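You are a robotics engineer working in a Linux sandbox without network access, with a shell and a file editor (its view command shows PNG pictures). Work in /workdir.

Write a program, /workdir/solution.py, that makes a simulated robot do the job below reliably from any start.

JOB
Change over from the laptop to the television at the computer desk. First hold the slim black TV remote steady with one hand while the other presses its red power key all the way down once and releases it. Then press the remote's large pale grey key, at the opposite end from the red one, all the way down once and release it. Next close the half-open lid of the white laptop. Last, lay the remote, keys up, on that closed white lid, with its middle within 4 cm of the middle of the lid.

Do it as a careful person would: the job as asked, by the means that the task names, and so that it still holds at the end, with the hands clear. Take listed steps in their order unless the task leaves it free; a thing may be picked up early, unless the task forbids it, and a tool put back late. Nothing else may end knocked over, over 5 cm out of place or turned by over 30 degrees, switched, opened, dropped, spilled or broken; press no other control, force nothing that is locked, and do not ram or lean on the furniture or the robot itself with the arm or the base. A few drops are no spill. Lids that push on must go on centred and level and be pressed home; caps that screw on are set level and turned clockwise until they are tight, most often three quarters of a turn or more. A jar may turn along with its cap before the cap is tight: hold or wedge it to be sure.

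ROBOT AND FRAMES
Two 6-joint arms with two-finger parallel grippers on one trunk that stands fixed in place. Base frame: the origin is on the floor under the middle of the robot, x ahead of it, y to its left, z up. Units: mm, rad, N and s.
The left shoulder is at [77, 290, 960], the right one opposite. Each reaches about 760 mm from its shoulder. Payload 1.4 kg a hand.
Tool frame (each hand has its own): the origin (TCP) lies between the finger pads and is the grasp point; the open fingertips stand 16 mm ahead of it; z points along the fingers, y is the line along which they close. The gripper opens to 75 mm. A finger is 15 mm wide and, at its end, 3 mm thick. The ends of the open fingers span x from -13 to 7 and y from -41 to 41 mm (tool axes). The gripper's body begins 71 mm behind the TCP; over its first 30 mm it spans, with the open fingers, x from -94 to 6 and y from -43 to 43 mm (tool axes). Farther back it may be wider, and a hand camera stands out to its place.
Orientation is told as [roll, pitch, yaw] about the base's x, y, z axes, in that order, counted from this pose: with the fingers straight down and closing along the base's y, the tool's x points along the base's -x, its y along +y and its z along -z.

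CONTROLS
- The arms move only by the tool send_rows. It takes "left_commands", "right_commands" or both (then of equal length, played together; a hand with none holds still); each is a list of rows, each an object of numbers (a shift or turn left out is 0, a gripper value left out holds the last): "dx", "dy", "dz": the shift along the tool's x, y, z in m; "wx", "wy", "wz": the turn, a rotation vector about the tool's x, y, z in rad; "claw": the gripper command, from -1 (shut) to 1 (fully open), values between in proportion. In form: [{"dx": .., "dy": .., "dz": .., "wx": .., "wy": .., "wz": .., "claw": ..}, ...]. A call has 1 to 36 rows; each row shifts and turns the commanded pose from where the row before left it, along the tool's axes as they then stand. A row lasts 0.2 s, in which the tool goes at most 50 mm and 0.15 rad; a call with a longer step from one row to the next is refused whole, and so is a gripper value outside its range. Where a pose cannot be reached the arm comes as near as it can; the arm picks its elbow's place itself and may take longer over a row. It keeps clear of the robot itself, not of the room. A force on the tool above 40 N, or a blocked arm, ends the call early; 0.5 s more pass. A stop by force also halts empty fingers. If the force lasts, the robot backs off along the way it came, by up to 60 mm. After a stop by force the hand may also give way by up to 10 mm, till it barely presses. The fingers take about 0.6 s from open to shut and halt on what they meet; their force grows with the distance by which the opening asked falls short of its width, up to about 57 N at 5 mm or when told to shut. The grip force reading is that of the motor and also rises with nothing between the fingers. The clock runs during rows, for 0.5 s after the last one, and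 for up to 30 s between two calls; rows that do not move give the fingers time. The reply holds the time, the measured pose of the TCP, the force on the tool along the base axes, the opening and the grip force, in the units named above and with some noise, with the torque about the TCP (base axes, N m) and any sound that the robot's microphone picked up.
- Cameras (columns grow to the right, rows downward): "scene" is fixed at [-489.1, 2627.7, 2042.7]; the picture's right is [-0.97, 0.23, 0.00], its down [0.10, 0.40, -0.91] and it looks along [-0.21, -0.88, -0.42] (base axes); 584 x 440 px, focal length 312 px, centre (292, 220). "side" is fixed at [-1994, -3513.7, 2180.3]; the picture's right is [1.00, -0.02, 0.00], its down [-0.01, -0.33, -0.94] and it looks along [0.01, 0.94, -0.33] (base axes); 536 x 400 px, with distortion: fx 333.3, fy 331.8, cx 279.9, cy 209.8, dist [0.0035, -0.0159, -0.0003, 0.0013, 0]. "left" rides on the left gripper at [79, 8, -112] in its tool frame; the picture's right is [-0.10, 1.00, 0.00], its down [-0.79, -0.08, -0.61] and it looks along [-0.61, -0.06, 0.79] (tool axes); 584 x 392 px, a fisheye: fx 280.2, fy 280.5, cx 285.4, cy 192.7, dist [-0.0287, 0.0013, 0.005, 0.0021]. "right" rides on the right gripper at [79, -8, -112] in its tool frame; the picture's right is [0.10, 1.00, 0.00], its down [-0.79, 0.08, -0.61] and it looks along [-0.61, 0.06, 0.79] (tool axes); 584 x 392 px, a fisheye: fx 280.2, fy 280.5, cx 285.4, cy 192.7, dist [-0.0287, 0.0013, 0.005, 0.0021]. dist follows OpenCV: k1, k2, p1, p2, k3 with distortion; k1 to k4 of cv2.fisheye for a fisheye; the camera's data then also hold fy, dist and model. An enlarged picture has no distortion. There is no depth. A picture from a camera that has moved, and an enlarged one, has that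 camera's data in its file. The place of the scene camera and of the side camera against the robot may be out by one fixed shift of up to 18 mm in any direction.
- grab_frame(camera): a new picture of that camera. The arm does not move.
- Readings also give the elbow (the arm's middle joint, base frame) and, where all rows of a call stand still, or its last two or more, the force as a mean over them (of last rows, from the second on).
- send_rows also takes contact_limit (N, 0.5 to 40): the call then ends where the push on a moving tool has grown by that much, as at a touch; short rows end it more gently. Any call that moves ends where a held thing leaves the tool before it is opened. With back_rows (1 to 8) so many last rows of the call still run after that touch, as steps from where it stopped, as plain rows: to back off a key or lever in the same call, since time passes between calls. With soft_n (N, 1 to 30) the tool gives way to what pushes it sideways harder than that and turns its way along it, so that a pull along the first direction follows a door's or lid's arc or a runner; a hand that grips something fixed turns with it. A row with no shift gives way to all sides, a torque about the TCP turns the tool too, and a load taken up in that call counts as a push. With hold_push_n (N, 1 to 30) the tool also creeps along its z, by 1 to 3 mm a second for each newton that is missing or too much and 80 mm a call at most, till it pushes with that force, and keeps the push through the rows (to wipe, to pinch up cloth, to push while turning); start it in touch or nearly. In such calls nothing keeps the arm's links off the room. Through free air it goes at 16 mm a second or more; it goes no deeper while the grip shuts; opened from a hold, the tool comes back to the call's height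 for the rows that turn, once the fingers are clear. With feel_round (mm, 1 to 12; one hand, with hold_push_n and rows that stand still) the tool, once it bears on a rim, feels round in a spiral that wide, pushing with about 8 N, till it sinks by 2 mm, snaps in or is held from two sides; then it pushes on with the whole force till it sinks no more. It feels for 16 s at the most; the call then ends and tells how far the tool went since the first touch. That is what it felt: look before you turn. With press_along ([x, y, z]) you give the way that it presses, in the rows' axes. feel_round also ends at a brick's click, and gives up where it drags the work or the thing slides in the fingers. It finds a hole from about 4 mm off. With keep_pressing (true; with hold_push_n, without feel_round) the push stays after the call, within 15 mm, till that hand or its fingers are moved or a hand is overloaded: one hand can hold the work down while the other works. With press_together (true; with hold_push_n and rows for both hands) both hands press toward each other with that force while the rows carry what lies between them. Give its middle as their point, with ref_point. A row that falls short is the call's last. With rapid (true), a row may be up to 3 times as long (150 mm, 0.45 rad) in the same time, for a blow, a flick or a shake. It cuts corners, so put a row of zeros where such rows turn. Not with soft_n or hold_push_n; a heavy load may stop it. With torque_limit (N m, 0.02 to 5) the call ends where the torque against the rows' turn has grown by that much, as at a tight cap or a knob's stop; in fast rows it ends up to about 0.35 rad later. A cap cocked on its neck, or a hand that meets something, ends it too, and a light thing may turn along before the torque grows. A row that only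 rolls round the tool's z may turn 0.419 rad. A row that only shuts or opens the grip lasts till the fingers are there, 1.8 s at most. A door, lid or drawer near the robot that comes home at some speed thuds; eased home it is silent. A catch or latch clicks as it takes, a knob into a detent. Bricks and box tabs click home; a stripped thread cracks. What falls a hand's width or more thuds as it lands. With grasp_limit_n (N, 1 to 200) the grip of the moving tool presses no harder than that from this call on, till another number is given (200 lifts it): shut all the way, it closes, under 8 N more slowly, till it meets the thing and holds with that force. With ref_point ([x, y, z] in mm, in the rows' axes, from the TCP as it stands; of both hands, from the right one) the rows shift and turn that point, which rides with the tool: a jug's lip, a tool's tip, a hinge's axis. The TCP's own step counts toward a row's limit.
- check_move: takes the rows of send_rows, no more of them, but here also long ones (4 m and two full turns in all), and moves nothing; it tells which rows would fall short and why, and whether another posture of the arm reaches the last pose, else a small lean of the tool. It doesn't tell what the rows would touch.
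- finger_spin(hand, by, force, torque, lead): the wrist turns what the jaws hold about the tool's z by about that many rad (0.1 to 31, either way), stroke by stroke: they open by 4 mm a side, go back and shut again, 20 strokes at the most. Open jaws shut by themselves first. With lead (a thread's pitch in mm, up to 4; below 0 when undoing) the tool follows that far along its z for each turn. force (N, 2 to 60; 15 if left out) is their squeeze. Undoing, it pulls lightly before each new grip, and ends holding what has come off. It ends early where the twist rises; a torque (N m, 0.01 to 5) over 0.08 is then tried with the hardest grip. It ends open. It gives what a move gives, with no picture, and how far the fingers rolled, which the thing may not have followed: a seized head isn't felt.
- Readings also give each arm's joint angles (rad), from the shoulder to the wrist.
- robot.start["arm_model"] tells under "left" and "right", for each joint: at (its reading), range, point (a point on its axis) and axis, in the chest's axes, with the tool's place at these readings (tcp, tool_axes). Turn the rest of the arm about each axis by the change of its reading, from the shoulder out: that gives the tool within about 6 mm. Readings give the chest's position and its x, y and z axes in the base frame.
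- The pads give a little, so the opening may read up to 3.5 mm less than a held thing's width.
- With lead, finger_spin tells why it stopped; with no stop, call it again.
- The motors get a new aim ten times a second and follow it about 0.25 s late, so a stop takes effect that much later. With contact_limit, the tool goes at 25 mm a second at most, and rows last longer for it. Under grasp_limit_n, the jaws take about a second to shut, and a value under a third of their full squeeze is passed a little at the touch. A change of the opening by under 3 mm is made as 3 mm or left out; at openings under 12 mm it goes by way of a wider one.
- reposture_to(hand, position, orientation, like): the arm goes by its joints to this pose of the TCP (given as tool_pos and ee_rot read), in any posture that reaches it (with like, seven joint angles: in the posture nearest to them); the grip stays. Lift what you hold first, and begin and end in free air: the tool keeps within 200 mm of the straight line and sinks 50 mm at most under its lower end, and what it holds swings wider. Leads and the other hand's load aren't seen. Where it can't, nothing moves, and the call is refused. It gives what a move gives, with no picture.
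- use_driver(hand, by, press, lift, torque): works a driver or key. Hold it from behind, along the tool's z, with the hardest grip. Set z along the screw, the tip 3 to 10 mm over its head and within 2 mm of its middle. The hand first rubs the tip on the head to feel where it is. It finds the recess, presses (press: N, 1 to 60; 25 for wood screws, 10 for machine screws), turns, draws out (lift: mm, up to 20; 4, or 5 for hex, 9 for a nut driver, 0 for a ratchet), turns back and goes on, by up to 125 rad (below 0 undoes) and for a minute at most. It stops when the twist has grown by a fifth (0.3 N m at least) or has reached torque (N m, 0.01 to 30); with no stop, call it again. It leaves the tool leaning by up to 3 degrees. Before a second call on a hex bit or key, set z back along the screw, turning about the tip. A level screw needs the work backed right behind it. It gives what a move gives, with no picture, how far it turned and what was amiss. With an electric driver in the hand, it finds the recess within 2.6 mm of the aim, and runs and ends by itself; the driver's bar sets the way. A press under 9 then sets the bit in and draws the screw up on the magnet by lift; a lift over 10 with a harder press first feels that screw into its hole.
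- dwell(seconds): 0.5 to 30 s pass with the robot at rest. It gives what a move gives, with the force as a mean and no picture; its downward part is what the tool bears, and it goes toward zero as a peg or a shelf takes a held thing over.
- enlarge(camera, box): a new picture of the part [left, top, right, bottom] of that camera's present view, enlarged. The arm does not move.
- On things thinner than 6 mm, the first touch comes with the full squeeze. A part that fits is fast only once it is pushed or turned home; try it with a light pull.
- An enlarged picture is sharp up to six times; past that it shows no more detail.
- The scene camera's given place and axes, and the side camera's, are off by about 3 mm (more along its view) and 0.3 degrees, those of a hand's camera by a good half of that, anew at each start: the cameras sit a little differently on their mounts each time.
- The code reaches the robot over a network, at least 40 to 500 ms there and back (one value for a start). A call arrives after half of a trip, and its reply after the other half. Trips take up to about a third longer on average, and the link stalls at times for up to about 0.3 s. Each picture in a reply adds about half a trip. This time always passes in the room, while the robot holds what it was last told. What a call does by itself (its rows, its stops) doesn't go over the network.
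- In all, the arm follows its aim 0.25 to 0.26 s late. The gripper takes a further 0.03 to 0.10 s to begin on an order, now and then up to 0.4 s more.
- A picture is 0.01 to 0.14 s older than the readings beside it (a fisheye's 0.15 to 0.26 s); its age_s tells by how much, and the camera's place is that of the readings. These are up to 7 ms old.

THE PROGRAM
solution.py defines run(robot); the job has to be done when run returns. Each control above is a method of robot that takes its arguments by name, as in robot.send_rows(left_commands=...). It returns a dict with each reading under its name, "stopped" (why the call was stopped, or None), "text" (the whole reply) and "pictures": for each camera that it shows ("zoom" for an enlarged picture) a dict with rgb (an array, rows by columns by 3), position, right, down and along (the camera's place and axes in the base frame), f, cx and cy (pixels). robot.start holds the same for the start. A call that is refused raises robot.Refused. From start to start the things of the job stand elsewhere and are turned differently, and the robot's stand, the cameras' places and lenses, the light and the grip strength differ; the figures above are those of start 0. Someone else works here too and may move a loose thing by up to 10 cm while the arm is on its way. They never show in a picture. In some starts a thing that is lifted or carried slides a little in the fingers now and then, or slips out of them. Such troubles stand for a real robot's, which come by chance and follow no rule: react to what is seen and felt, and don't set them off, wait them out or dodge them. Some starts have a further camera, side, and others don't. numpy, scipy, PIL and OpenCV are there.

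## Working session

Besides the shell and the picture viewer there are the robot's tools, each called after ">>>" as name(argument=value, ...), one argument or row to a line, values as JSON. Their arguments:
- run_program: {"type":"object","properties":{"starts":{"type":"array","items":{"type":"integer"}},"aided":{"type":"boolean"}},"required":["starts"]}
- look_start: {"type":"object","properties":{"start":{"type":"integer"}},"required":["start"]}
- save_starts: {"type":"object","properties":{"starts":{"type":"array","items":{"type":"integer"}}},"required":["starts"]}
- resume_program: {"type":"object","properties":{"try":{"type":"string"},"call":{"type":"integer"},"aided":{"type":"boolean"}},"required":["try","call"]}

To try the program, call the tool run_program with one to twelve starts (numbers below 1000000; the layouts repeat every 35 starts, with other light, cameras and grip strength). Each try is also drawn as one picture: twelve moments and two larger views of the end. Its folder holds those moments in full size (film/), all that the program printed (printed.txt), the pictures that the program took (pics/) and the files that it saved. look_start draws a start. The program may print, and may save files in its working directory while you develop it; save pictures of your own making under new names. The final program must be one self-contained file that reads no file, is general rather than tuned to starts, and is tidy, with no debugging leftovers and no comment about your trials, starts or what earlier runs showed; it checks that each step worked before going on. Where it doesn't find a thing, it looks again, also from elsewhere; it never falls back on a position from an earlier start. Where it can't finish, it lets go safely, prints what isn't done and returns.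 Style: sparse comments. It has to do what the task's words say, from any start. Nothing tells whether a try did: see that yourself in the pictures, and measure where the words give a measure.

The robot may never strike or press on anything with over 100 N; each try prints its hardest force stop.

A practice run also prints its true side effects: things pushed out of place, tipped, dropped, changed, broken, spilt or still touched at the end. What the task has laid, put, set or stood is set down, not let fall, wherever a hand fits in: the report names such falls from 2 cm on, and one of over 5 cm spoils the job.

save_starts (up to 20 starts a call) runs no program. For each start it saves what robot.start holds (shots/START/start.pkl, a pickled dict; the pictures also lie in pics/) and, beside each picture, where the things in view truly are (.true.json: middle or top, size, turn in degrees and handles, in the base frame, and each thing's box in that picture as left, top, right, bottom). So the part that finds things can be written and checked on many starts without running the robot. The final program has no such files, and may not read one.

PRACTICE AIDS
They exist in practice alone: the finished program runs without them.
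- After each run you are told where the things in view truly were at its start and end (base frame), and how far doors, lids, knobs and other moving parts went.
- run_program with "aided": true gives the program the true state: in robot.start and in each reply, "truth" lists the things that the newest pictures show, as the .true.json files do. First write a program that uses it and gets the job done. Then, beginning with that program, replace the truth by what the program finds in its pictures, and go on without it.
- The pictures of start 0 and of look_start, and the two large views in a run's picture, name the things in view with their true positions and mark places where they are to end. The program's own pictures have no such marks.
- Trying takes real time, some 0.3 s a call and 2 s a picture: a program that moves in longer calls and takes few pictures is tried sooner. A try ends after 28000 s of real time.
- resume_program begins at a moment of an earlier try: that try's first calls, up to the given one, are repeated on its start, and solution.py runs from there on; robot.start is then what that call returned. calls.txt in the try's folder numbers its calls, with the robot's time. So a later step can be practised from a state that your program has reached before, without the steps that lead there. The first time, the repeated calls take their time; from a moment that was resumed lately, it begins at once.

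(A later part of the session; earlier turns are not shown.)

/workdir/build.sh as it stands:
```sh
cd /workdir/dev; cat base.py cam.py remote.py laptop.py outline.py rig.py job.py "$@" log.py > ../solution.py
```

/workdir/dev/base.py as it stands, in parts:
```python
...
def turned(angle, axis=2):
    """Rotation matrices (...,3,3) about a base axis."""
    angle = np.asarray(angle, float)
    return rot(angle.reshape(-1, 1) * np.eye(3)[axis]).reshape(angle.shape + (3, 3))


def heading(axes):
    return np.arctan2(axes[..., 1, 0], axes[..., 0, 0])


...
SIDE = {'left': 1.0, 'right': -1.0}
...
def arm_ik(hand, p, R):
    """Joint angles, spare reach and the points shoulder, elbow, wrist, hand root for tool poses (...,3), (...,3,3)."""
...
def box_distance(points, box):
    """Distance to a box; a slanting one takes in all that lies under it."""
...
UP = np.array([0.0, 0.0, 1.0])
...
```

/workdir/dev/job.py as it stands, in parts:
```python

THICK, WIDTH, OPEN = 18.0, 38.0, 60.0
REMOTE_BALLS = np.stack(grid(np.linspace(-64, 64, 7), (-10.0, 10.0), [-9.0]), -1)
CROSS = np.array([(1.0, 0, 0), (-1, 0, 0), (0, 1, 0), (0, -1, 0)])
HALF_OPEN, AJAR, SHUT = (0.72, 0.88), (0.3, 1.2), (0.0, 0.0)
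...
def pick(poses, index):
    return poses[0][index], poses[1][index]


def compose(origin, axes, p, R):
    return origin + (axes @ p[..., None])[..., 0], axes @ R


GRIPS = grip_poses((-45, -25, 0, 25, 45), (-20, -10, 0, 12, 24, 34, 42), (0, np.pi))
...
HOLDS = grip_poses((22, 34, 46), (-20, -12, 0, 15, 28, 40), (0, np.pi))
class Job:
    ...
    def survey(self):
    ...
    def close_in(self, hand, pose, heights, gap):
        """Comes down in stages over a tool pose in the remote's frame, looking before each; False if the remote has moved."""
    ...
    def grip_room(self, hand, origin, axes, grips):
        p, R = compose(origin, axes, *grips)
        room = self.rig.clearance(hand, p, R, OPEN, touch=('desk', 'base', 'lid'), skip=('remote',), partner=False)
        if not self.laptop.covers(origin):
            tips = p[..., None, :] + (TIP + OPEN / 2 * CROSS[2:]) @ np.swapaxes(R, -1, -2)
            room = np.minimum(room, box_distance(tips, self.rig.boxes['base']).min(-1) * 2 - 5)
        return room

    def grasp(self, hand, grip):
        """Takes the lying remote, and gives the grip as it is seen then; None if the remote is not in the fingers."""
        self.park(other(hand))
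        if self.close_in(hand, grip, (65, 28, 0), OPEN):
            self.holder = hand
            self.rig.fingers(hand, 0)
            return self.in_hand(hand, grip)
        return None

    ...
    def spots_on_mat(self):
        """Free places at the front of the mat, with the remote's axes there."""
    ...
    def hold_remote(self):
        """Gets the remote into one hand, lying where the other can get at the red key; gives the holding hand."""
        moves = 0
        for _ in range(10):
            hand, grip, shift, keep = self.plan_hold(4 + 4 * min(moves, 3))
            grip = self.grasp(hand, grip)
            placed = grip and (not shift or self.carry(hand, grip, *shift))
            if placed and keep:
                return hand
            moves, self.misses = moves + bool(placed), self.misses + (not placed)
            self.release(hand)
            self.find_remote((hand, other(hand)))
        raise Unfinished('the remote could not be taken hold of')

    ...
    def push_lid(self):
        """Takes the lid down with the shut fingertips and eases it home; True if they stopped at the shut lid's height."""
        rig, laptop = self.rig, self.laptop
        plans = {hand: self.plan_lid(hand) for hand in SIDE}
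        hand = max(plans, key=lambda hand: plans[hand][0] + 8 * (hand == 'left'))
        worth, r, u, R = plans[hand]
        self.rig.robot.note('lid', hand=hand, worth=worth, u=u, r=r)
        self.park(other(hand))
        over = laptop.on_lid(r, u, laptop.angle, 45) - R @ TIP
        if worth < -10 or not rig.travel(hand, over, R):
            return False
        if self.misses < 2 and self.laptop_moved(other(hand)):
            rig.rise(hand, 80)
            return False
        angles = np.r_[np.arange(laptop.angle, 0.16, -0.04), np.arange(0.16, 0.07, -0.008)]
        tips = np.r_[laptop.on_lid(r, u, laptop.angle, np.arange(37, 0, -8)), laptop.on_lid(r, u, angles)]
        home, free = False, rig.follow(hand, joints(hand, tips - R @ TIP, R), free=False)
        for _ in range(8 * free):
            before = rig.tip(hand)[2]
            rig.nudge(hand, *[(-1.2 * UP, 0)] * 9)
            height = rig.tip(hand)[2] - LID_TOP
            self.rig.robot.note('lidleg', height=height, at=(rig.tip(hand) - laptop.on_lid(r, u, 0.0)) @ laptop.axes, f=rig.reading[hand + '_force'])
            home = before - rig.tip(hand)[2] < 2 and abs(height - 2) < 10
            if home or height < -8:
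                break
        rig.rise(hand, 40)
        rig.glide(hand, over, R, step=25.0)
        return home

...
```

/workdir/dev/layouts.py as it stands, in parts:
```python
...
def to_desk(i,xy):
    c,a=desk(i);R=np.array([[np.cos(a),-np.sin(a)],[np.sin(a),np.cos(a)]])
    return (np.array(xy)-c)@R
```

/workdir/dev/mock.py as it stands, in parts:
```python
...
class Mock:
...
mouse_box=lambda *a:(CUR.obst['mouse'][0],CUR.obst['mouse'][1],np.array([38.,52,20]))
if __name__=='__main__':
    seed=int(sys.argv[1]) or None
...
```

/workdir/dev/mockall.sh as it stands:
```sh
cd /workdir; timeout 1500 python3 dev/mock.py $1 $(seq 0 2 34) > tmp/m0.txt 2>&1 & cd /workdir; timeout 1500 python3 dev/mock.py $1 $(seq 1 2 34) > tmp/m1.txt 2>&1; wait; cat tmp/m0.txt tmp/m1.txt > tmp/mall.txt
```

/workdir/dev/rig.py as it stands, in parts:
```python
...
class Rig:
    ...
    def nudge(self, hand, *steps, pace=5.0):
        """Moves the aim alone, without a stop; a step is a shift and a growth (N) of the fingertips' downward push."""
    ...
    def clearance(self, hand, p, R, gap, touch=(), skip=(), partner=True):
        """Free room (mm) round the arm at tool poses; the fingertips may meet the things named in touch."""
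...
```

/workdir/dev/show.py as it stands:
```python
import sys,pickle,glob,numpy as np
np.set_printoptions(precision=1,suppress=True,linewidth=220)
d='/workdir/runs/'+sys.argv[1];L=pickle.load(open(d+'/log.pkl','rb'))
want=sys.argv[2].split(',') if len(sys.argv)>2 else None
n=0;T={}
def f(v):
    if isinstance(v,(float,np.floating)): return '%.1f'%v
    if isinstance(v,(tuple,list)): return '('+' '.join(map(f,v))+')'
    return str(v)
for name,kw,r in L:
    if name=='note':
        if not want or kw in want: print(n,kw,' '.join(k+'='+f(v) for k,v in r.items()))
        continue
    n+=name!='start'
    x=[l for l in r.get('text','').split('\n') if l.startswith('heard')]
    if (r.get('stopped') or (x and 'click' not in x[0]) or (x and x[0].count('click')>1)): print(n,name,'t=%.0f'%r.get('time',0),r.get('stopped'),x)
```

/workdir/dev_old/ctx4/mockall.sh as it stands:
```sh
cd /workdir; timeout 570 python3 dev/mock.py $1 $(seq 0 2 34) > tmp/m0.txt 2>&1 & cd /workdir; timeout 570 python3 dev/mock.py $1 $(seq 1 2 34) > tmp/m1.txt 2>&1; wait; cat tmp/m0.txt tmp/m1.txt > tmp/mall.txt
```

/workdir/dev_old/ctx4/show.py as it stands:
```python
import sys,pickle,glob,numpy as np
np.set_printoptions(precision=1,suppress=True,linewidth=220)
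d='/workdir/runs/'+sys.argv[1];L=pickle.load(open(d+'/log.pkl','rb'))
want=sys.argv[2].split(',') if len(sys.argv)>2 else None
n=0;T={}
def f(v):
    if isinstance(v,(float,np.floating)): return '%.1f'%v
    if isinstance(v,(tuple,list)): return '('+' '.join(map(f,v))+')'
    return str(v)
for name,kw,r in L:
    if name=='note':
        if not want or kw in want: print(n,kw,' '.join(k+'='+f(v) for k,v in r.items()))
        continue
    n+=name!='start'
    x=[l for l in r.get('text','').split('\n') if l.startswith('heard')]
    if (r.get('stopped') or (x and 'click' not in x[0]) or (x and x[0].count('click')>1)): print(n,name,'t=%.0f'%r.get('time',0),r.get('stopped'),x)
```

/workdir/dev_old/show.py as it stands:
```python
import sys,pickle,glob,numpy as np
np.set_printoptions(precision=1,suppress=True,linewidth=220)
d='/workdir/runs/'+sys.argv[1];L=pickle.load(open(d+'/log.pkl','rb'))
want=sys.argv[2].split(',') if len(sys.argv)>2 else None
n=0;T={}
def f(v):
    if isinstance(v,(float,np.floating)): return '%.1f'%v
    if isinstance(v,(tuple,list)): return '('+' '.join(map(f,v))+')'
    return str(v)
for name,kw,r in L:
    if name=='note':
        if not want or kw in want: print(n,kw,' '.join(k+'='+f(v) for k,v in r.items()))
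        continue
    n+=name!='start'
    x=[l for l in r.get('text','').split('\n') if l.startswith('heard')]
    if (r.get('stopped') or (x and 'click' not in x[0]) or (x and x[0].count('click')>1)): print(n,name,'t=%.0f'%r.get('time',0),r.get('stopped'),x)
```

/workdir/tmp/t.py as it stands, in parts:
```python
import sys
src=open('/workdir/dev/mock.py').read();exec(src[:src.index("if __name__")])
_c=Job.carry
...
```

```bash
cd /workdir && cp -r dev dev_old/dev_029 && python3 - <<'EOF'
import re
s=open('dev/job.py').read()
s=s.replace("""            room = np.minimum(room, box_distance(tips, self.rig.boxes['base']).min(-1) * 2 - 5)
        return room
""","""            room = np.minimum(room, box_distance(tips, self.rig.boxes['base']).min(-1) * 2 - 5)
        return np.where(arm_ik(hand, p + STAGES[0] * UP, R)[1] > 6, room, -100)
""")
s=s.replace("THICK, WIDTH, OPEN = 18.0, 38.0, 60.0\n","THICK, WIDTH, OPEN = 18.0, 38.0, 60.0\nSTAGES = (65, 28, 0)\n")
s=s.replace("self.close_in(hand, grip, (65, 28, 0), OPEN)","self.close_in(hand, grip, STAGES, OPEN)")
open('dev/job.py','w').write(s)
EOF
cat > tmp/np.py <<'EOF'
import sys
src=open('/workdir/dev/mock.py').read();exec(src[:src.index("if __name__")])
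for i in map(int,sys.argv[2:]):
    m=Mock(i,int(sys.argv[1]));job=Job(m);job.survey()
    o,A=job.remote;print(i,o,np.degrees(heading(A)),'desk',to_desk(i,o[None,:2]),'lap',job.laptop.centre,np.degrees(job.laptop.yaw))
    for h in SIDE:
        r=job.grip_room(h,o,turned(heading(A)),GRIPS);print(h,np.sort(r)[::-1][:6],np.sort(job.grip_room(h,o,turned(heading(A)),HOLDS))[::-1][:4])
        j=r.argmax();p,R=compose(o,turned(heading(A)),*pick(GRIPS,j));print('  best',GRIPS[0][j],{k:round(float(job.rig.clearance(h,p,R,OPEN,touch=('desk','base','lid'),skip=set(job.rig.boxes)-{k},partner=False))) for k in job.rig.boxes if k!='remote'})
    print('spots',len(list(job.spots_on_mat())))
EOF
python3 tmp/np.py 100 1 29; cat dev/layouts.py
```

```text
1 [ 429.7 -181.1  760. ] 3.05475544023694 desk [[ 61.4 113.6]] lap [497. 101. 740.] -122.7352262721076
left [ -16.9 -100.  -100.  -100.  -100.  -100. ] [-100. -100. -100. -100.]
  best [-55.7   0.   -0.8] {'desk': 33, 'back': -17, 'rear': 33, 'base': 33, 'lid': 33, 'mouse': 30}
right [-16.9 -26.3 -29.5 -37.4 -38.8 -44.3] [-43.6 -45.6 -46.1 -46.4]
  best [-55.7   0.   -0.8] {'desk': 36, 'back': -17, 'rear': 70, 'base': 70, 'lid': 70, 'mouse': 20}
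spots 140
29 [496.5 -61.8 760. ] 8.410715366078815 desk [[-74.5 176.2]] lap [481. 134. 740.] -170.7273982227997
left [-36.7 -38.1 -43.2 -43.2 -43.2 -43.4] [ -43.1  -43.5  -44.  -100. ]
  best [-55.7   0.   -0.8] {'desk': 36, 'back': 128, 'rear': 128, 'base': 56, 'lid': -37, 'mouse': 128}
right [-36.7 -42.4 -42.5 -42.9 -43.  -43. ] [-41.8 -42.3 -42.5 -42.8]
  best [-55.7   0.   -0.8] {'desk': 36, 'back': 154, 'rear': 157, 'base': 56, 'lid': -37, 'mouse': 155}
spots 124
import json,pickle,numpy as np
def truth(i):
    T={}
    for c in ['scene','left','right']:
        for t in json.load(open(f'/workdir/shots/{i%35}/pics/000_{c}.true.json'))['things']: T[t['name']]=t
    return T
def desk(i):
    """pad centre, desk yaw"""
    T=truth(i)
    if i%35 in (1,8,22,26): return np.array([306.,-218]),np.radians(-45)
    if i%35 in (14,16,20,27): return np.array([377.,-289]),np.radians(-45)
    b=T['badge press']['centre']
    return np.array([621+b[0]+4030,-238+b[1]+210.]),0.0
def to_base(i,xy):
    c,a=desk(i);R=np.array([[np.cos(a),-np.sin(a)],[np.sin(a),np.cos(a)]])
    return c+np.array(xy)@R.T
def to_desk(i,xy):
    c,a=desk(i);R=np.array([[np.cos(a),-np.sin(a)],[np.sin(a),np.cos(a)]])
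    return (np.array(xy)-c)@R
```

```bash
cd /workdir && python3 dev/rep.py 028 029 | cut -c1-420; for r in 029_start71 029_start75 029_start73 028_start70; do echo $r; python3 dev/show.py $r lid,lidleg | cut -c1-200; done
```

```text
028_start70 Pr10 Pl01 ? key36@8/454 (0 2 -2) x1 key44@8/398 (-0 -1 -2) x1 lidl off306 layr off8 | m24 b57 l31 a38 
028_start72 ? ? ? Pr10 Pl01 ? key31@7/394 (-1 0 1) x1 key44@8/430 (-1 -1 -1) x1 lidl off320 layr off4 | m77 b50 l13 a33 
028_start76 ? ? ? Pr10 Pr10 Pl01 ? key36@8/458 (0 0 -2) x1 key35@8/399 (1 -1 -2) x1 lidl off334 layr off2 | m21 b30 l8 a28 73l:lid8(row32/37,b0) 
028_start78 Pr10 Pr01 key35@17/390 (-0 -0 -1) x1 key31@8/231 (-1 0 -3) x1 lidl ? off354 layl off11 | m22 b62 l33 a33 
028_start79 ? ? Pl10 Pr01 Pr11 key30@17/568 (1 1 -8) x1 key45@8/517 (0 -0 -4) x1 lidl off255 layl off257 layl ? ? ? off9 | m78 b160 l18 a30 
028_start84 Pr10 Pr10 Pl01 ? key30@8/222 (-1 0 -2) x1 ? key47@8/326 (-0 0 -4) x1 lidl ? off359 layl off5 | m7 b22 l50 a28 34r:mouse7(row3/6,b5) 
029_start71 Pr10 Pl01 key33@8/243 (-0 0 -4) x1 ? key47@8/356 (-1 1 -2) x1 lidl mv11/67% [112 thud] ? off293 layl off3 | m17 b32 l20 a30 
029_start73 mat60% Pr10 Pl01 ? key30@8/493 (-0 0 -2) x1 key45@8/452 (0 -1 -2) x1 lidl mv7/90% off311 layr ? ? [130 STOP stopped in row 1 (right hand): the held ] off310 layr off1 | m38 b79 l25 a26 
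029_start74 Pr10 Pr10 Pl01 ? key37@8/380 (-0 1 1) x1 key47@8/401 (-0 1 2) x1 lidl mv1/72% off437 layr ? off1 | m47 b108 l14 a34 
029_start75 Pr10 Pl01 ? key32@8/431 (-0 0 -2) x1 key47@8/458 (1 2 -3) x1 lidl mv6/68% [113 thud] off369 layl ? ? ? ? ? ? off14 | m35 b80 l51 a35 
029_start77 Pr10 Pl01 ? ? ? Pr10 ? ? Pl01 key31@8/430 (-1 2 -2) x1 key47@8/472 (1 0 -5) x1 lidl mv2/83% off381 layl ? off5 | m39 b75 l34 a17 
029_start80 Pr10 Pl01 ? key36@8/434 (-1 -1 -3) x1 key47@8/460 (1 1 -2) x1 lidl mv8/68% off400 layl ? ? ? ? ? ? ? off1 | m74 b126 l70 a40 
029_start82 Pr10 Pr01 ? key34@27/621 (0 -0 -4) x1 key32@8/484 (0 -2 -4) x1 lidl mv3/88% off301 layr ? off383 layr ? ? ? ? ? ? ? ? off14 | m55 b103 l35 a32 
029_start86 Pr10 Pl01 Pl11 Pl11 Pl11 Pl11 Pl11 Pl11 Pl11 Pr10 ? ? | m31 b63 l70 a117 Not done: press the red key, press the grey key, close the lid, lay the remote on the lid (the remote could not be taken hold of).
029_start71
106 lid hand=left worth=32.9 u=0 r=165
111 lidleg height=4.4 at=[-4.  -1.1  4.4] f=(-0.1 0.2 2.4)
112 send_rows t=222 None ['heard: thud']
112 lidleg height=-1.4 at=[-3.6 -1.1 -1.4] f=(-0.7 1.2 6.4)
113 lidleg height=-2.3 at=[-3.7 -0.6 -2.3] f=(-0.6 0.2 10.9)
029_start75
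105 lid hand=left worth=30.8 u=0 r=165
110 lidleg height=26.3 at=[-0.6  8.1 26.3] f=(0.4 0.5 2.6)
111 lidleg height=14.8 at=[ 0.1  7.2 14.8] f=(-0.2 -0.4 2.4)
112 lidleg height=5.3 at=[0.1 7.4 5.3] f=(-0.7 0.4 3.3)
113 send_rows t=192 None ['heard: thud']
113 lidleg height=0.5 at=[-0.9  7.6  0.5] f=(-3.2 1.0 6.6)
114 lidleg height=0.1 at=[-0.6  7.7  0.1] f=(-6.4 2.2 10.0)
029_start73
104 lid hand=left worth=18.0 u=50 r=165
109 lidleg height=9.9 at=[-2.1 -0.1  9.9] f=(-0.2 -0.2 2.4)
110 lidleg height=0.3 at=[-1.6  0.2  0.3] f=(-1.6 -0.7 4.4)
111 lidleg height=-0.0 at=[-1.6  0.2 -0. ] f=(-3.6 0.8 9.9)
130 send_rows t=256 stopped in row 1 (right hand): the held thing left the tool; the commanded pose is now the measured one []
028_start70
103 lid hand=left worth=32.9 u=0 r=165
107 lidleg height=5.4 at=[-4.5 -0.1  5.4] f=(0.3 -0.2 1.8)
108 lidleg height=-1.8 at=[-4.3 -0.2 -1.8] f=(0.1 0.3 4.8)
109 lidleg height=-2.6 at=[-4.5 -0.4 -2.6] f=(-3.6 2.6 11.2)
```

```bash
cd /workdir && python3 - <<'EOF'
s=open('dev/job.py').read()
s=s.replace("rig.nudge(hand, *[(-1.2 * UP, 0)] * 9)","rig.nudge(hand, *[(-0.45 * UP, 0)] * 24)")
s=s.replace("""        moves = 0
        for _ in range(10):""","""        moves = 0
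        for _ in range(14):""")
open('dev/job.py','w').write(s)
EOF
bash build.sh; bash dev/mockall.sh 0; sort -n tmp/mall.txt | cut -c1-200
```

```text
0 off 3 r/r1 g/r0  plan 55r10 67l01 pr 37@8/429 41@8/405 lid [('l', 33)] lay [('r', 57, 0)] m53 b93 a35 j4 w95 l18 r86 99 34 10s
1 off 1 r/r1 g/l0  plan 59r10 70l01 pr 33@8/263 47@8/391 lid [('l', 33)] lay [('l', 60, 0)] m17 b37 a31 j9 w17 l16 r37 100 34 13s
2 off 3 r/r1 g/r0  plan 57r10 70l01 pr 31@8/392 39@8/429 lid [('l', 28)] lay [('r', 54, 0)] m55 b43 a33 j7 w129 l17 r25 97 33 11s
3 off 3 r/r1 g/r0  plan 49r10 59l01 pr 37@18/505 36@8/462 lid [('l', 20)] lay [('r', 53, 0)] m45 b70 a42 j5 w62 l10 r74 99 33 13s
4 off 3 r/r1 g/r0  plan 59r10 70l01 pr 31@8/391 44@8/431 lid [('l', 32)] lay [('l', 56, 0)] m53 b112 a33 j4 w119 l16 r46 96 33 11s
5 off 3 r/r1 g/r0  plan 56r10 67l01 pr 30@8/442 47@8/475 lid [('l', 31)] lay [('l', 49, 0)] m42 b70 a28 j4 w126 l16 r67 98 33 9s
6 off 3 r/r1 g/r0  plan 44r10 55r10 66l01 pr 37@8/447 47@8/386 lid [('l', 31)] lay [('r', 56, 0)] m37 b45 a35 j4 w78 l28 r40 111 40 18s
7 off 1 r/r1 g/r0  plan 55r10 64l01 pr 30@18/437 46@8/478 lid [('l', 28)] lay [('l', 52, 0)] m57 b113 a31 j4 w126 l16 r44 100 33 9s
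8 off 1 r/r1 g/l0  plan 58r10 70l01 pr 33@8/265 46@8/392 lid [('l', 33)] lay [('l', 60, 0)] m38 b48 a31 j7 w24 l19 r49 99 35 13s
9 off 3 r/l1 g/r0  plan 45l10 54r01 pr 36@18/587 35@8/500 lid [('l', 31)] lay [('l', 40, 0)] m91 b159 a37 j3 w131 l18 r33 97 31 9s
10 off 3 r/r1 g/r0  plan 58r10 67l01 pr 31@8/441 43@8/480 lid [('l', 32)] lay [('l', 52, 0)] m71 b123 a33 j10 w117 l15 r100 97 32 9s
11 off 3 r/r1 g/r0  plan 59r10 70l01 pr 32@8/383 42@8/410 lid [('l', 31)] lay [('r', 55, 0)] m51 b49 a30 j2 w119 l28 r78 97 32 11s
12 off 10 r/l1 g/r0  plan 26r10 37r01 pr 41@38/644 35@8/482 lid [('l', 29)] lay [('r', 49, 12)] m67 b97 a44 j2 w133 l26 r49 95 33 11s
13 off 3 r/r1 g/r0  plan 57r10 69l01 pr 36@8/403 31@8/356 lid [('l', 31)] lay [('r', 55, 0)] m44 b42 a35 j4 w86 l27 r19 98 34 11s
14 off 3 r/r1 g/r0  plan 60r10 70l01 pr 31@8/266 47@8/368 lid [('l', 29)] lay [('l', 55, 0)] m38 b56 a33 j8 w33 l23 r60 98 33 13s
15 off 3 r/r1 g/r0  plan 50r10 59l01 pr 37@18/506 38@8/462 lid [('l', 31)] lay [('r', 53, 0)] m45 b70 a42 j4 w122 l18 r74 98 33 13s
16 off 3 r/r1 g/r0  plan 60r10 70l01 pr 37@8/229 47@8/330 lid [('l', 30)] lay [('r', 56, 0)] m37 b64 a37 j9 w26 l24 r56 99 34 13s
17 off 3 r/r1 g/r0  plan 58r10 67l01 pr 31@8/440 46@8/478 lid [('l', 31)] lay [('l', 52, 0)] m45 b106 a33 j9 w122 l24 r41 97 32 10s
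18 off 3 r/r1 g/r0  plan 44r10 55l01 pr 31@18/506 31@8/461 lid [('l', 31)] lay [('r', 55, 0)] m45 b70 a31 j3 w120 l15 r52 99 32 16s
19 off 3 r/r1 g/r0  plan 60r10 70l01 pr 36@8/364 30@8/416 lid [('l', 33)] lay [('l', 58, 0)] m44 b68 a36 j10 w109 l19 r75 95 32 14s
20 off 3 r/r1 g/r0  plan 61r10 70l01 pr 32@8/254 47@8/360 lid [('l', 29)] lay [('r', 56, 0)] m62 b64 a32 j7 w53 l19 r101 96 33 12s
21 off 3 r/r1 g/r0  plan 51r10 62l01 pr 31@8/458 35@8/416 lid [('l', 31)] lay [('r', 55, 0)] m34 b47 a32 j5 w93 l13 r49 97 32 11s
22 off 1 r/r1 g/l0  plan 58r10 70l01 pr 33@8/264 47@8/392 lid [('l', 34)] lay [('l', 60, 0)] m32 b50 a31 j9 w19 l28 r40 100 36 14s
23 off 3 r/r1 g/r0  plan 58r10 70l01 pr 31@8/391 38@8/428 lid [('l', 28)] lay [('r', 54, 0)] m49 b55 a34 j6 w93 l16 r55 95 32 11s
24 off 3 r/r1 g/r0  plan 60r10 70l01 pr 31@8/391 47@8/431 lid [('l', 33)] lay [('l', 56, 0)] m51 b89 a33 j4 w119 l16 r62 95 32 11s
25 off 3 r/r1 g/r0  plan 60r10 70l01 pr 33@8/382 47@8/411 lid [('l', 33)] lay [('l', 55, 0)] m44 b63 a31 j4 w115 l20 r71 97 32 11s
26 off 1 r/r1 g/l0  plan 59r10 70l01 pr 32@8/261 47@8/394 lid [('l', 32)] lay [('l', 60, 0)] m35 b48 a31 j6 w22 l18 r49 100 36 11s
27 off 3 r/r1 g/r0  plan 60r10 70l01 pr 36@8/247 47@8/358 lid [('l', 29)] lay [('l', 56, 0)] m89 b66 a36 j3 w30 l21 r122 100 35 14s
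28 off 4 r/r1 g/r0  plan 59r10 70l01 pr 30@8/391 32@8/394 lid [('l', 33)] lay [('l', 56, 0)] m48 b49 a32 j11 w105 l17 r79 95 32 11s
29 off 3 r/r1 g/r0  plan 59r10 70l01 pr 31@8/342 31@8/383 lid [('l', 33)] lay [('l', 56, 0)] m88 b91 a33 j9 w103 l20 r120 95 32 12s
30 off 3 r/r1 g/r0  plan 58r10 70l01 pr 37@8/378 47@8/397 lid [('l', 31)] lay [('r', 51, 0)] m58 b61 a37 j3 w115 l18 r74 99 33 11s
31 off 3 r/r1 g/r0  plan 57r10 67l01 pr 36@8/432 40@8/419 lid [('l', 32)] lay [('r', 53, 0)] m52 b88 a37 j7 w93 l17 r76 96 33 10s
32 off 3 r/r1 g/r0  plan 59r10 70l01 pr 33@8/382 47@8/411 lid [('l', 33)] lay [('l', 55, 0)] m39 b70 a31 j5 w115 l19 r56 98 33 10s
33 off 3 r/r1 g/r0  plan 58r10 70l01 pr 35@8/400 36@8/353 lid [('l', 33)] lay [('l', 56, 0)] m37 b61 a35 j4 w85 l18 r22 96 33 12s
34 off 4 r/r1 g/r0  plan 58r10 70l01 pr 31@8/342 41@8/383 lid [('l', 31)] lay [('l', 56, 0)] m46 b60 a33 j8 w103 l27 r56 97 33 11s
```

>>> run_program(
  starts=[81,83,85,87,88,89,90,91,92,93,94,121],
)

```text
start 81: the program ran to its end; ended at 314 s after 159 calls; force stops 0; side effects: none; picture: runs/030_start81/film.png
truly, at the start (base frame, mm): tv remote middle [548.0, -157.0, 751.0], turned 96.0 degrees; badge press middle [-4030.0, -210.0, 895.0], turned 90.0 degrees; white laptop lid middle [513.0, 95.0, 823.0], turned to 44.7 degrees (shut 0.0, open 110.0); white laptop middle [543.0, 99.0, 745.0], turned 106.0 degrees; earbud case middle [510.0, 390.0, 760.0], turned -70.0 degrees; cracker middle [564.0, 400.0, 765.0], turned -74.0 degrees; cracker tray middle [563.0, 405.0, 752.0], turned -78.0 degrees
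truly, at the end (base frame, mm): tv remote middle [542.0, 97.0, 765.0], turned 153.0 degrees; badge press middle [-4030.0, -210.0, 895.0], turned 90.0 degrees; tv remote power key middle [517.0, 47.0, 775.0], slid to -0.0 (shut 0.0, open 2.0); tv remote source key middle [566.0, 146.0, 775.0], slid to -0.0 (shut 0.0, open 2.0); white laptop lid middle [541.0, 104.0, 754.0], turned to -0.0 degrees (shut 0.0, open 110.0); white laptop middle [543.0, 99.0, 745.0], turned 106.0 degrees; earbud case middle [510.0, 390.0, 760.0], turned -70.0 degrees; cracker middle [564.0, 400.0, 765.0], turned -74.0 degrees; cracker middle [564.0, 400.0, 757.0], turned -76.0 degrees; cracker middle [564.0, 400.0, 748.0], turned -78.0 degrees; cracker tray middle [563.0, 405.0, 752.0], turned -78.0 degrees
truly, parts that move: white laptop lid turns from 0 (shut) to 110 (open) degrees: 44.7 at the start, -0 to 44.7 on the way, -0 at the end; tv remote power key slides from 0 (shut) to 2 (open) mm: -0 at the start, -0 to 2 on the way, -0 at the end; tv remote source key slides from 0 (shut) to 2 (open) mm: -0 at the start, -0 to 2 on the way, -0 at the end

start 83: the program ran to its end; ended at 265 s after 156 calls; force stops 0; side effects: none; picture: runs/030_start83/film.png
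truly, at the start (base frame, mm): tv remote middle [497.0, -179.0, 751.0], turned 16.0 degrees; badge press middle [-4080.0, -210.0, 895.0], turned 90.0 degrees; white laptop lid middle [502.0, 96.0, 823.0], turned to 44.7 degrees (shut 0.0, open 110.0); white laptop middle [531.0, 87.0, 745.0], turned 81.0 degrees; grey mouse pad middle [571.0, -238.0, 741.0], turned -3.0 degrees; black bottle cap middle [688.0, -192.0, 981.0], turned 0.0 degrees; computer mouse middle [580.0, -300.0, 760.0], turned 0.0 degrees; clear sports bottle middle [688.0, -192.0, 856.0], turned 0.0 degrees; earbud case middle [460.0, 390.0, 760.0], turned -70.0 degrees
truly, at the end (base frame, mm): tv remote middle [530.0, 87.0, 765.0], turned -77.0 degrees; badge press middle [-4080.0, -210.0, 895.0], turned 90.0 degrees; tv remote power key middle [585.0, 99.0, 775.0], slid to -0.0 (shut 0.0, open 2.0); tv remote source key middle [477.0, 75.0, 775.0], slid to -0.0 (shut 0.0, open 2.0); white laptop lid middle [531.0, 92.0, 754.0], turned to -0.0 degrees (shut 0.0, open 110.0); white laptop middle [531.0, 87.0, 745.0], turned 81.0 degrees; earbud case middle [460.0, 390.0, 760.0], turned -70.0 degrees; cracker middle [514.0, 400.0, 765.0], turned -74.0 degrees; black bottle cap middle [688.0, -192.0, 981.0], turned 0.0 degrees; cracker middle [514.0, 400.0, 757.0], turned -76.0 degrees; cracker middle [514.0, 400.0, 748.0], turned -78.0 degrees; cracker tray middle [513.0, 405.0, 752.0], turned -78.0 degrees; computer mouse middle [580.0, -300.0, 760.0], turned 0.0 degrees; cracker middle [489.0, 517.0, 754.0], turned -78.0 degrees
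truly, parts that move: white laptop lid turns from 0 (shut) to 110 (open) degrees: 44.7 at the start, -0 to 44.7 on the way, -0 at the end; tv remote power key slides from 0 (shut) to 2 (open) mm: -0 at the start, -0 to 2 on the way, -0 at the end; tv remote source key slides from 0 (shut) to 2 (open) mm: -0 at the start, -0 to 2 on the way, -0 at the end; monitor power key slides from 0 (shut) to 2 (open) mm: -0 at the start, -0 to -0 on the way, -0 at the end

start 85: the program ran to its end; ended at 316 s after 171 calls; force stops 0; side effects: none; picture: runs/030_start85/film.png
truly, at the start (base frame, mm): tv remote middle [544.0, -168.0, 751.0], turned 133.0 degrees; badge press middle [-3980.0, -210.0, 895.0], turned 90.0 degrees; tv remote power key middle [503.0, -206.0, 760.0], slid to -0.0 (shut 0.0, open 2.0); tv remote source key middle [584.0, -130.0, 760.0], slid to -0.0 (shut 0.0, open 2.0); white laptop lid middle [507.0, 146.0, 823.0], turned to 44.7 degrees (shut 0.0, open 110.0); white laptop middle [537.0, 142.0, 745.0], turned 91.0 degrees
truly, at the end (base frame, mm): tv remote middle [547.0, 154.0, 765.0], turned -57.0 degrees; badge press middle [-3980.0, -210.0, 895.0], turned 90.0 degrees; tv remote power key middle [593.0, 185.0, 775.0], slid to -0.0 (shut 0.0, open 2.0); tv remote source key middle [501.0, 124.0, 775.0], slid to -0.0 (shut 0.0, open 2.0); white laptop lid middle [536.0, 147.0, 754.0], turned to -0.0 degrees (shut 0.0, open 110.0); white laptop middle [537.0, 142.0, 745.0], turned 91.0 degrees; earbud case middle [560.0, 390.0, 760.0], turned -70.0 degrees
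truly, parts that move: tv remote power key slides from 0 (shut) to 2 (open) mm: -0 at the start, -0 to 2 on the way, -0 at the end; tv remote source key slides from 0 (shut) to 2 (open) mm: -0 at the start, -0 to 2 on the way, -0 at the end; white laptop lid turns from 0 (shut) to 110 (open) degrees: 44.7 at the start, -0 to 44.7 on the way, -0 at the end

start 87: the program ran to its end; ended at 291 s after 153 calls; force stops 0; side effects: none; picture: runs/030_start87/film.png
truly, at the start (base frame, mm): tv remote middle [540.0, -153.0, 751.0], turned 116.0 degrees; badge press middle [-3980.0, -110.0, 895.0], turned 90.0 degrees; white laptop lid middle [600.0, 249.0, 823.0], turned to 44.7 degrees (shut 0.0, open 110.0); white laptop middle [586.0, 222.0, 745.0], turned -17.0 degrees
truly, at the end (base frame, mm): tv remote middle [586.0, 217.0, 765.0], turned -166.0 degrees; badge press middle [-3980.0, -110.0, 895.0], turned 90.0 degrees; tv remote power key middle [599.0, 163.0, 775.0], slid to -0.0 (shut 0.0, open 2.0); tv remote source key middle [573.0, 271.0, 775.0], slid to -0.0 (shut 0.0, open 2.0); white laptop lid middle [591.0, 221.0, 754.0], turned to -0.0 degrees (shut 0.0, open 110.0); white laptop middle [586.0, 222.0, 745.0], turned -17.0 degrees
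truly, parts that move: white laptop lid turns from 0 (shut) to 110 (open) degrees: 44.7 at the start, -0 to 44.7 on the way, -0 at the end; tv remote power key slides from 0 (shut) to 2 (open) mm: -0 at the start, -0 to 2 on the way, -0 at the end; tv remote source key slides from 0 (shut) to 2 (open) mm: -0 at the start, -0 to 2 on the way, -0 at the end

start 88: the program ran to its end; ended at 290 s after 156 calls; force stops 0; side effects: none; picture: runs/030_start88/film.png
truly, at the start (base frame, mm): tv remote middle [563.0, -187.0, 751.0], turned 94.0 degrees; badge press middle [-3980.0, -210.0, 895.0], turned 90.0 degrees; white laptop lid middle [504.0, 100.0, 823.0], turned to 44.6 degrees (shut 0.0, open 110.0); white laptop middle [534.0, 96.0, 745.0], turned 93.0 degrees; earbud case middle [560.0, 390.0, 760.0], turned -70.0 degrees
truly, at the end (base frame, mm): tv remote middle [539.0, 90.0, 765.0], turned -67.0 degrees; badge press middle [-3980.0, -210.0, 895.0], turned 90.0 degrees; tv remote power key middle [591.0, 112.0, 775.0], slid to -0.0 (shut 0.0, open 2.0); tv remote source key middle [489.0, 68.0, 775.0], slid to -0.0 (shut 0.0, open 2.0); white laptop lid middle [533.0, 101.0, 754.0], turned to -0.0 degrees (shut 0.0, open 110.0); white laptop middle [534.0, 96.0, 745.0], turned 93.0 degrees; earbud case middle [560.0, 390.0, 760.0], turned -70.0 degrees
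truly, parts that move: white laptop lid turns from 0 (shut) to 110 (open) degrees: 44.6 at the start, -0 to 44.6 on the way, -0 at the end; tv remote power key slides from 0 (shut) to 2 (open) mm: -0 at the start, -0 to 2 on the way, -0 at the end; tv remote source key slides from 0 (shut) to 2 (open) mm: -0 at the start, -0 to 2 on the way, -0 at the end
The red key bounced: it clicked 2 times.

start 89: the program ran to its end; ended at 326 s after 157 calls; force stops 0; side effects: none; picture: runs/030_start89/film.png
truly, at the start (base frame, mm): tv remote middle [399.0, -95.0, 751.0], turned 88.0 degrees; badge press middle [-4130.0, -160.0, 895.0], turned 90.0 degrees; tv remote power key middle [343.0, -93.0, 760.0], slid to -0.0 (shut 0.0, open 2.0); tv remote source key middle [454.0, -97.0, 760.0], slid to -0.0 (shut 0.0, open 2.0); white laptop lid middle [538.0, 179.0, 823.0], turned to 44.7 degrees (shut 0.0, open 110.0); white laptop middle [508.0, 183.0, 745.0], turned -88.0 degrees; computer mouse middle [530.0, -250.0, 760.0], turned 0.0 degrees; earbud case middle [410.0, 440.0, 760.0], turned -70.0 degrees; cracker middle [464.0, 450.0, 765.0], turned -74.0 degrees; cracker middle [464.0, 450.0, 757.0], turned -76.0 degrees; grey mouse pad middle [521.0, -188.0, 741.0], turned -3.0 degrees; cracker middle [464.0, 450.0, 748.0], turned -78.0 degrees; cracker tray middle [463.0, 455.0, 752.0], turned -78.0 degrees
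truly, at the end (base frame, mm): tv remote middle [506.0, 182.0, 765.0], turned -160.0 degrees; badge press middle [-4130.0, -160.0, 895.0], turned 90.0 degrees; tv remote power key middle [524.0, 129.0, 775.0], slid to -0.0 (shut 0.0, open 2.0); tv remote source key middle [487.0, 233.0, 775.0], slid to -0.0 (shut 0.0, open 2.0); white laptop lid middle [509.0, 178.0, 754.0], turned to -0.0 degrees (shut 0.0, open 110.0); white laptop middle [508.0, 183.0, 745.0], turned -88.0 degrees; earbud case middle [410.0, 440.0, 760.0], turned -70.0 degrees; cracker middle [464.0, 450.0, 765.0], turned -74.0 degrees; cracker middle [464.0, 450.0, 757.0], turned -76.0 degrees; black bottle cap middle [638.0, -142.0, 981.0], turned 0.0 degrees; cracker middle [464.0, 450.0, 748.0], turned -78.0 degrees; cracker tray middle [463.0, 455.0, 752.0], turned -78.0 degrees; computer mouse middle [530.0, -250.0, 760.0], turned 0.0 degrees; grey mouse pad middle [521.0, -188.0, 741.0], turned -2.0 degrees
truly, parts that move: tv remote power key slides from 0 (shut) to 2 (open) mm: -0 at the start, -0 to 2 on the way, -0 at the end; tv remote source key slides from 0 (shut) to 2 (open) mm: -0 at the start, -0 to 2 on the way, -0 at the end; white laptop lid turns from 0 (shut) to 110 (open) degrees: 44.7 at the start, -0 to 44.7 on the way, -0 at the end

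start 90: the program ran to its end; ended at 264 s after 143 calls; force stops 0; side effects: none; picture: runs/030_start90/film.png
truly, at the start (base frame, mm): tv remote middle [331.0, -143.0, 751.0], turned 74.0 degrees; badge press middle [-2893.0, 3018.0, 895.0], turned 45.0 degrees; tv remote power key middle [277.0, -127.0, 760.0], slid to -0.0 (shut 0.0, open 2.0); tv remote source key middle [384.0, -158.0, 760.0], slid to -0.0 (shut 0.0, open 2.0); white laptop lid middle [550.0, 11.0, 823.0], turned to 44.7 degrees (shut 0.0, open 110.0); white laptop middle [578.0, 24.0, 745.0], turned 124.0 degrees; black bottle cap middle [492.0, -339.0, 981.0], turned -45.0 degrees; grey mouse pad middle [377.0, -289.0, 741.0], turned -47.0 degrees; clear sports bottle middle [492.0, -339.0, 856.0], turned -45.0 degrees; computer mouse middle [340.0, -339.0, 760.0], turned -45.0 degrees; black charger middle [567.0, -369.0, 756.0], turned -35.0 degrees
truly, at the end (base frame, mm): tv remote middle [583.0, 32.0, 765.0], turned 142.0 degrees; badge press middle [-2893.0, 3018.0, 895.0], turned 45.0 degrees; tv remote power key middle [549.0, -13.0, 775.0], slid to -0.0 (shut 0.0, open 2.0); tv remote source key middle [617.0, 75.0, 775.0], slid to -0.0 (shut 0.0, open 2.0); white laptop lid middle [575.0, 27.0, 754.0], turned to -0.0 degrees (shut 0.0, open 110.0); white laptop middle [578.0, 24.0, 745.0], turned 124.0 degrees; black bottle cap middle [492.0, -339.0, 981.0], turned -45.0 degrees; clear sports bottle middle [492.0, -339.0, 856.0], turned -45.0 degrees; computer mouse middle [340.0, -339.0, 760.0], turned -45.0 degrees; grey mouse pad middle [377.0, -289.0, 741.0], turned -48.0 degrees; black charger middle [567.0, -369.0, 756.0], turned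 -35.0 degrees
truly, parts that move: tv remote power key slides from 0 (shut) to 2 (open) mm: -0 at the start, -0 to 2 on the way, -0 at the end; tv remote source key slides from 0 (shut) to 2 (open) mm: -0 at the start, -0 to 2 on the way, -0 at the end; white laptop lid turns from 0 (shut) to 110 (open) degrees: 44.7 at the start, -0 to 44.7 on the way, -0 at the end

start 91: the program ran to its end; ended at 284 s after 158 calls; force stops 0; side effects: none; picture: runs/030_start91/film.png
truly, at the start (base frame, mm): tv remote middle [548.0, -179.0, 751.0], turned 88.0 degrees; badge press middle [-4030.0, -210.0, 895.0], turned 90.0 degrees; white laptop lid middle [536.0, 89.0, 823.0], turned to 44.7 degrees (shut 0.0, open 110.0); white laptop middle [509.0, 103.0, 745.0], turned -108.0 degrees
truly, at the end (base frame, mm): tv remote middle [526.0, 114.0, 765.0], turned -73.0 degrees; badge press middle [-4030.0, -210.0, 895.0], turned 90.0 degrees; tv remote power key middle [580.0, 131.0, 775.0], slid to -0.0 (shut 0.0, open 2.0); tv remote source key middle [474.0, 98.0, 775.0], slid to -0.0 (shut 0.0, open 2.0); white laptop lid middle [521.0, 111.0, 754.0], turned to -0.0 degrees (shut 0.0, open 110.0); white laptop middle [522.0, 115.0, 745.0], turned -107.0 degrees; earbud case middle [510.0, 390.0, 760.0], turned -70.0 degrees; cracker middle [564.0, 400.0, 765.0], turned -74.0 degrees; cracker middle [564.0, 400.0, 757.0], turned -76.0 degrees
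truly, parts that move: white laptop lid turns from 0 (shut) to 110 (open) degrees: 44.7 at the start, -0 to 47.8 on the way, -0 at the end; tv remote power key slides from 0 (shut) to 2 (open) mm: -0 at the start, -0 to 2 on the way, -0 at the end; tv remote source key slides from 0 (shut) to 2 (open) mm: -0 at the start, -0 to 2 on the way, -0 at the end; monitor power key slides from 0 (shut) to 2 (open) mm: -0 at the start, -0 to -0 on the way, -0 at the end

start 92: the program ran to its end; ended at 318 s after 160 calls; force stops 0; side effects: none; picture: runs/030_start92/film.png
truly, at the start (base frame, mm): tv remote middle [301.0, -145.0, 751.0], turned 45.0 degrees; tv remote power key middle [261.0, -105.0, 760.0], slid to -0.0 (shut 0.0, open 2.0); tv remote source key middle [339.0, -184.0, 760.0], slid to -0.0 (shut 0.0, open 2.0); white laptop lid middle [490.0, 125.0, 823.0], turned to 44.7 degrees (shut 0.0, open 110.0); white laptop middle [465.0, 108.0, 745.0], turned -47.0 degrees; black bottle cap middle [422.0, -269.0, 981.0], turned -45.0 degrees; clear sports bottle middle [422.0, -269.0, 856.0], turned -45.0 degrees; grey mouse pad middle [306.0, -218.0, 741.0], turned -47.0 degrees; computer mouse middle [269.0, -269.0, 760.0], turned -45.0 degrees; black charger middle [497.0, -298.0, 756.0], turned -35.0 degrees
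truly, at the end (base frame, mm): tv remote middle [462.0, 110.0, 765.0], turned 160.0 degrees; tv remote power key middle [443.0, 58.0, 775.0], slid to -0.0 (shut 0.0, open 2.0); tv remote source key middle [480.0, 162.0, 775.0], slid to -0.0 (shut 0.0, open 2.0); white laptop lid middle [468.0, 105.0, 754.0], turned to -0.0 degrees (shut 0.0, open 110.0); white laptop middle [465.0, 108.0, 745.0], turned -47.0 degrees; black bottle cap middle [422.0, -269.0, 981.0], turned -45.0 degrees; clear sports bottle middle [422.0, -269.0, 856.0], turned -45.0 degrees; computer mouse middle [269.0, -269.0, 760.0], turned -45.0 degrees; grey mouse pad middle [306.0, -218.0, 741.0], turned -47.0 degrees; black charger middle [497.0, -298.0, 756.0], turned -35.0 degrees; small grey cup middle [492.0, -421.0, 765.0], turned -45.0 degrees; crumpled tissue middle [290.0, -597.0, 746.0], its own corners [[189.0, -529.0, 744.0], [252.0, -709.0, 740.0], [393.0, -662.0, 742.0], [328.0, -484.0, 750.0]], 97% lying open
truly, parts that move: tv remote power key slides from 0 (shut) to 2 (open) mm: -0 at the start, -0 to 2 on the way, -0 at the end; tv remote source key slides from 0 (shut) to 2 (open) mm: -0 at the start, -0 to 2 on the way, -0 at the end; white laptop lid turns from 0 (shut) to 110 (open) degrees: 44.7 at the start, -0 to 44.7 on the way, -0 at the end; monitor power key slides from 0 (shut) to 2 (open) mm: -0 at the start, -0 to -0 on the way, -0 at the end

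start 93: the program ran to its end; ended at 298 s after 154 calls; force stops 0; side effects: none; picture: runs/030_start93/film.png
truly, at the start (base frame, mm): tv remote middle [545.0, -145.0, 751.0], turned 61.0 degrees; badge press middle [-4030.0, -210.0, 895.0], turned 90.0 degrees; white laptop lid middle [590.0, 113.0, 823.0], turned to 44.7 degrees (shut 0.0, open 110.0); white laptop middle [559.0, 115.0, 745.0], turned -85.0 degrees
truly, at the end (base frame, mm): tv remote middle [558.0, 114.0, 765.0], turned 180.0 degrees; badge press middle [-4030.0, -210.0, 895.0], turned 90.0 degrees; tv remote power key middle [558.0, 58.0, 775.0], slid to -0.0 (shut 0.0, open 2.0); tv remote source key middle [558.0, 169.0, 775.0], slid to -0.0 (shut 0.0, open 2.0); white laptop lid middle [560.0, 110.0, 754.0], turned to -0.0 degrees (shut 0.0, open 110.0); white laptop middle [559.0, 115.0, 745.0], turned -85.0 degrees; earbud case middle [510.0, 390.0, 760.0], turned -70.0 degrees; cracker middle [564.0, 400.0, 765.0], turned -74.0 degrees
truly, parts that move: white laptop lid turns from 0 (shut) to 110 (open) degrees: 44.7 at the start, -0 to 44.7 on the way, -0 at the end; tv remote power key slides from 0 (shut) to 2 (open) mm: -0 at the start, -0 to 2 on the way, -0 at the end; tv remote source key slides from 0 (shut) to 2 (open) mm: -0 at the start, -0 to 2 on the way, -0 at the end

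start 94: the program ran to its end; ended at 283 s after 149 calls; force stops 0; side effects: none; picture: runs/030_start94/film.png
truly, at the start (base frame, mm): tv remote middle [508.0, -135.0, 751.0], turned 100.0 degrees; badge press middle [-4030.0, -160.0, 895.0], turned 90.0 degrees; white laptop lid middle [547.0, 173.0, 823.0], turned to 44.7 degrees (shut 0.0, open 110.0); white laptop middle [523.0, 153.0, 745.0], turned -41.0 degrees
truly, at the end (base frame, mm): tv remote middle [526.0, 156.0, 765.0], turned -180.0 degrees; badge press middle [-4030.0, -160.0, 895.0], turned 90.0 degrees; tv remote power key middle [526.0, 100.0, 775.0], slid to -0.0 (shut 0.0, open 2.0); tv remote source key middle [525.0, 211.0, 775.0], slid to -0.0 (shut 0.0, open 2.0); white laptop lid middle [527.0, 150.0, 754.0], turned to -0.0 degrees (shut 0.0, open 110.0); white laptop middle [523.0, 153.0, 745.0], turned -41.0 degrees; earbud case middle [510.0, 440.0, 760.0], turned -70.0 degrees
truly, parts that move: white laptop lid turns from 0 (shut) to 110 (open) degrees: 44.7 at the start, -0 to 44.7 on the way, -0 at the end; tv remote power key slides from 0 (shut) to 2 (open) mm: -0 at the start, -0 to 2 on the way, -0 at the end; tv remote source key slides from 0 (shut) to 2 (open) mm: -0 at the start, -0 to 2 on the way, -0 at the end

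start 121: the program ran to its end; ended at 297 s after 168 calls; force stops 0; side effects: none; picture: runs/030_start121/film.png
truly, at the start (base frame, mm): tv remote middle [379.0, -211.0, 751.0], turned 65.0 degrees; badge press middle [-2893.0, 3018.0, 895.0], turned 45.0 degrees; tv remote power key middle [328.0, -187.0, 760.0], slid to -0.0 (shut 0.0, open 2.0); tv remote source key middle [429.0, -234.0, 760.0], slid to -0.0 (shut 0.0, open 2.0); white laptop lid middle [532.0, -14.0, 823.0], turned to 44.7 degrees (shut 0.0, open 110.0); white laptop middle [556.0, 6.0, 745.0], turned 139.0 degrees; black bottle cap middle [492.0, -339.0, 981.0], turned -45.0 degrees; grey mouse pad middle [377.0, -289.0, 741.0], turned -47.0 degrees; clear sports bottle middle [492.0, -339.0, 856.0], turned -45.0 degrees; computer mouse middle [340.0, -339.0, 760.0], turned -45.0 degrees; black charger middle [567.0, -369.0, 756.0], turned -35.0 degrees
truly, at the end (base frame, mm): tv remote middle [563.0, 8.0, 765.0], turned 142.0 degrees; badge press middle [-2893.0, 3018.0, 895.0], turned 45.0 degrees; tv remote power key middle [528.0, -36.0, 775.0], slid to -0.0 (shut 0.0, open 2.0); tv remote source key middle [597.0, 51.0, 775.0], slid to -0.0 (shut 0.0, open 2.0); white laptop lid middle [552.0, 9.0, 754.0], turned to -0.0 degrees (shut 0.0, open 110.0); white laptop middle [556.0, 6.0, 745.0], turned 139.0 degrees; black bottle cap middle [492.0, -339.0, 981.0], turned -45.0 degrees; clear sports bottle middle [492.0, -339.0, 856.0], turned -45.0 degrees; computer mouse middle [339.0, -339.0, 760.0], turned -45.0 degrees; grey mouse pad middle [377.0, -289.0, 741.0], turned -47.0 degrees; black charger middle [567.0, -369.0, 756.0], turned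 -35.0 degrees
truly, parts that move: tv remote power key slides from 0 (shut) to 2 (open) mm: -0 at the start, -0 to 2 on the way, -0 at the end; tv remote source key slides from 0 (shut) to 2 (open) mm: -0 at the start, -0 to 2 on the way, -0 at the end; white laptop lid turns from 0 (shut) to 110 (open) degrees: 44.7 at the start, -0 to 44.7 on the way, -0 at the end; monitor power key slides from 0 (shut) to 2 (open) mm: -0 at the start, -0 to -0 on the way, -0 at the end
```

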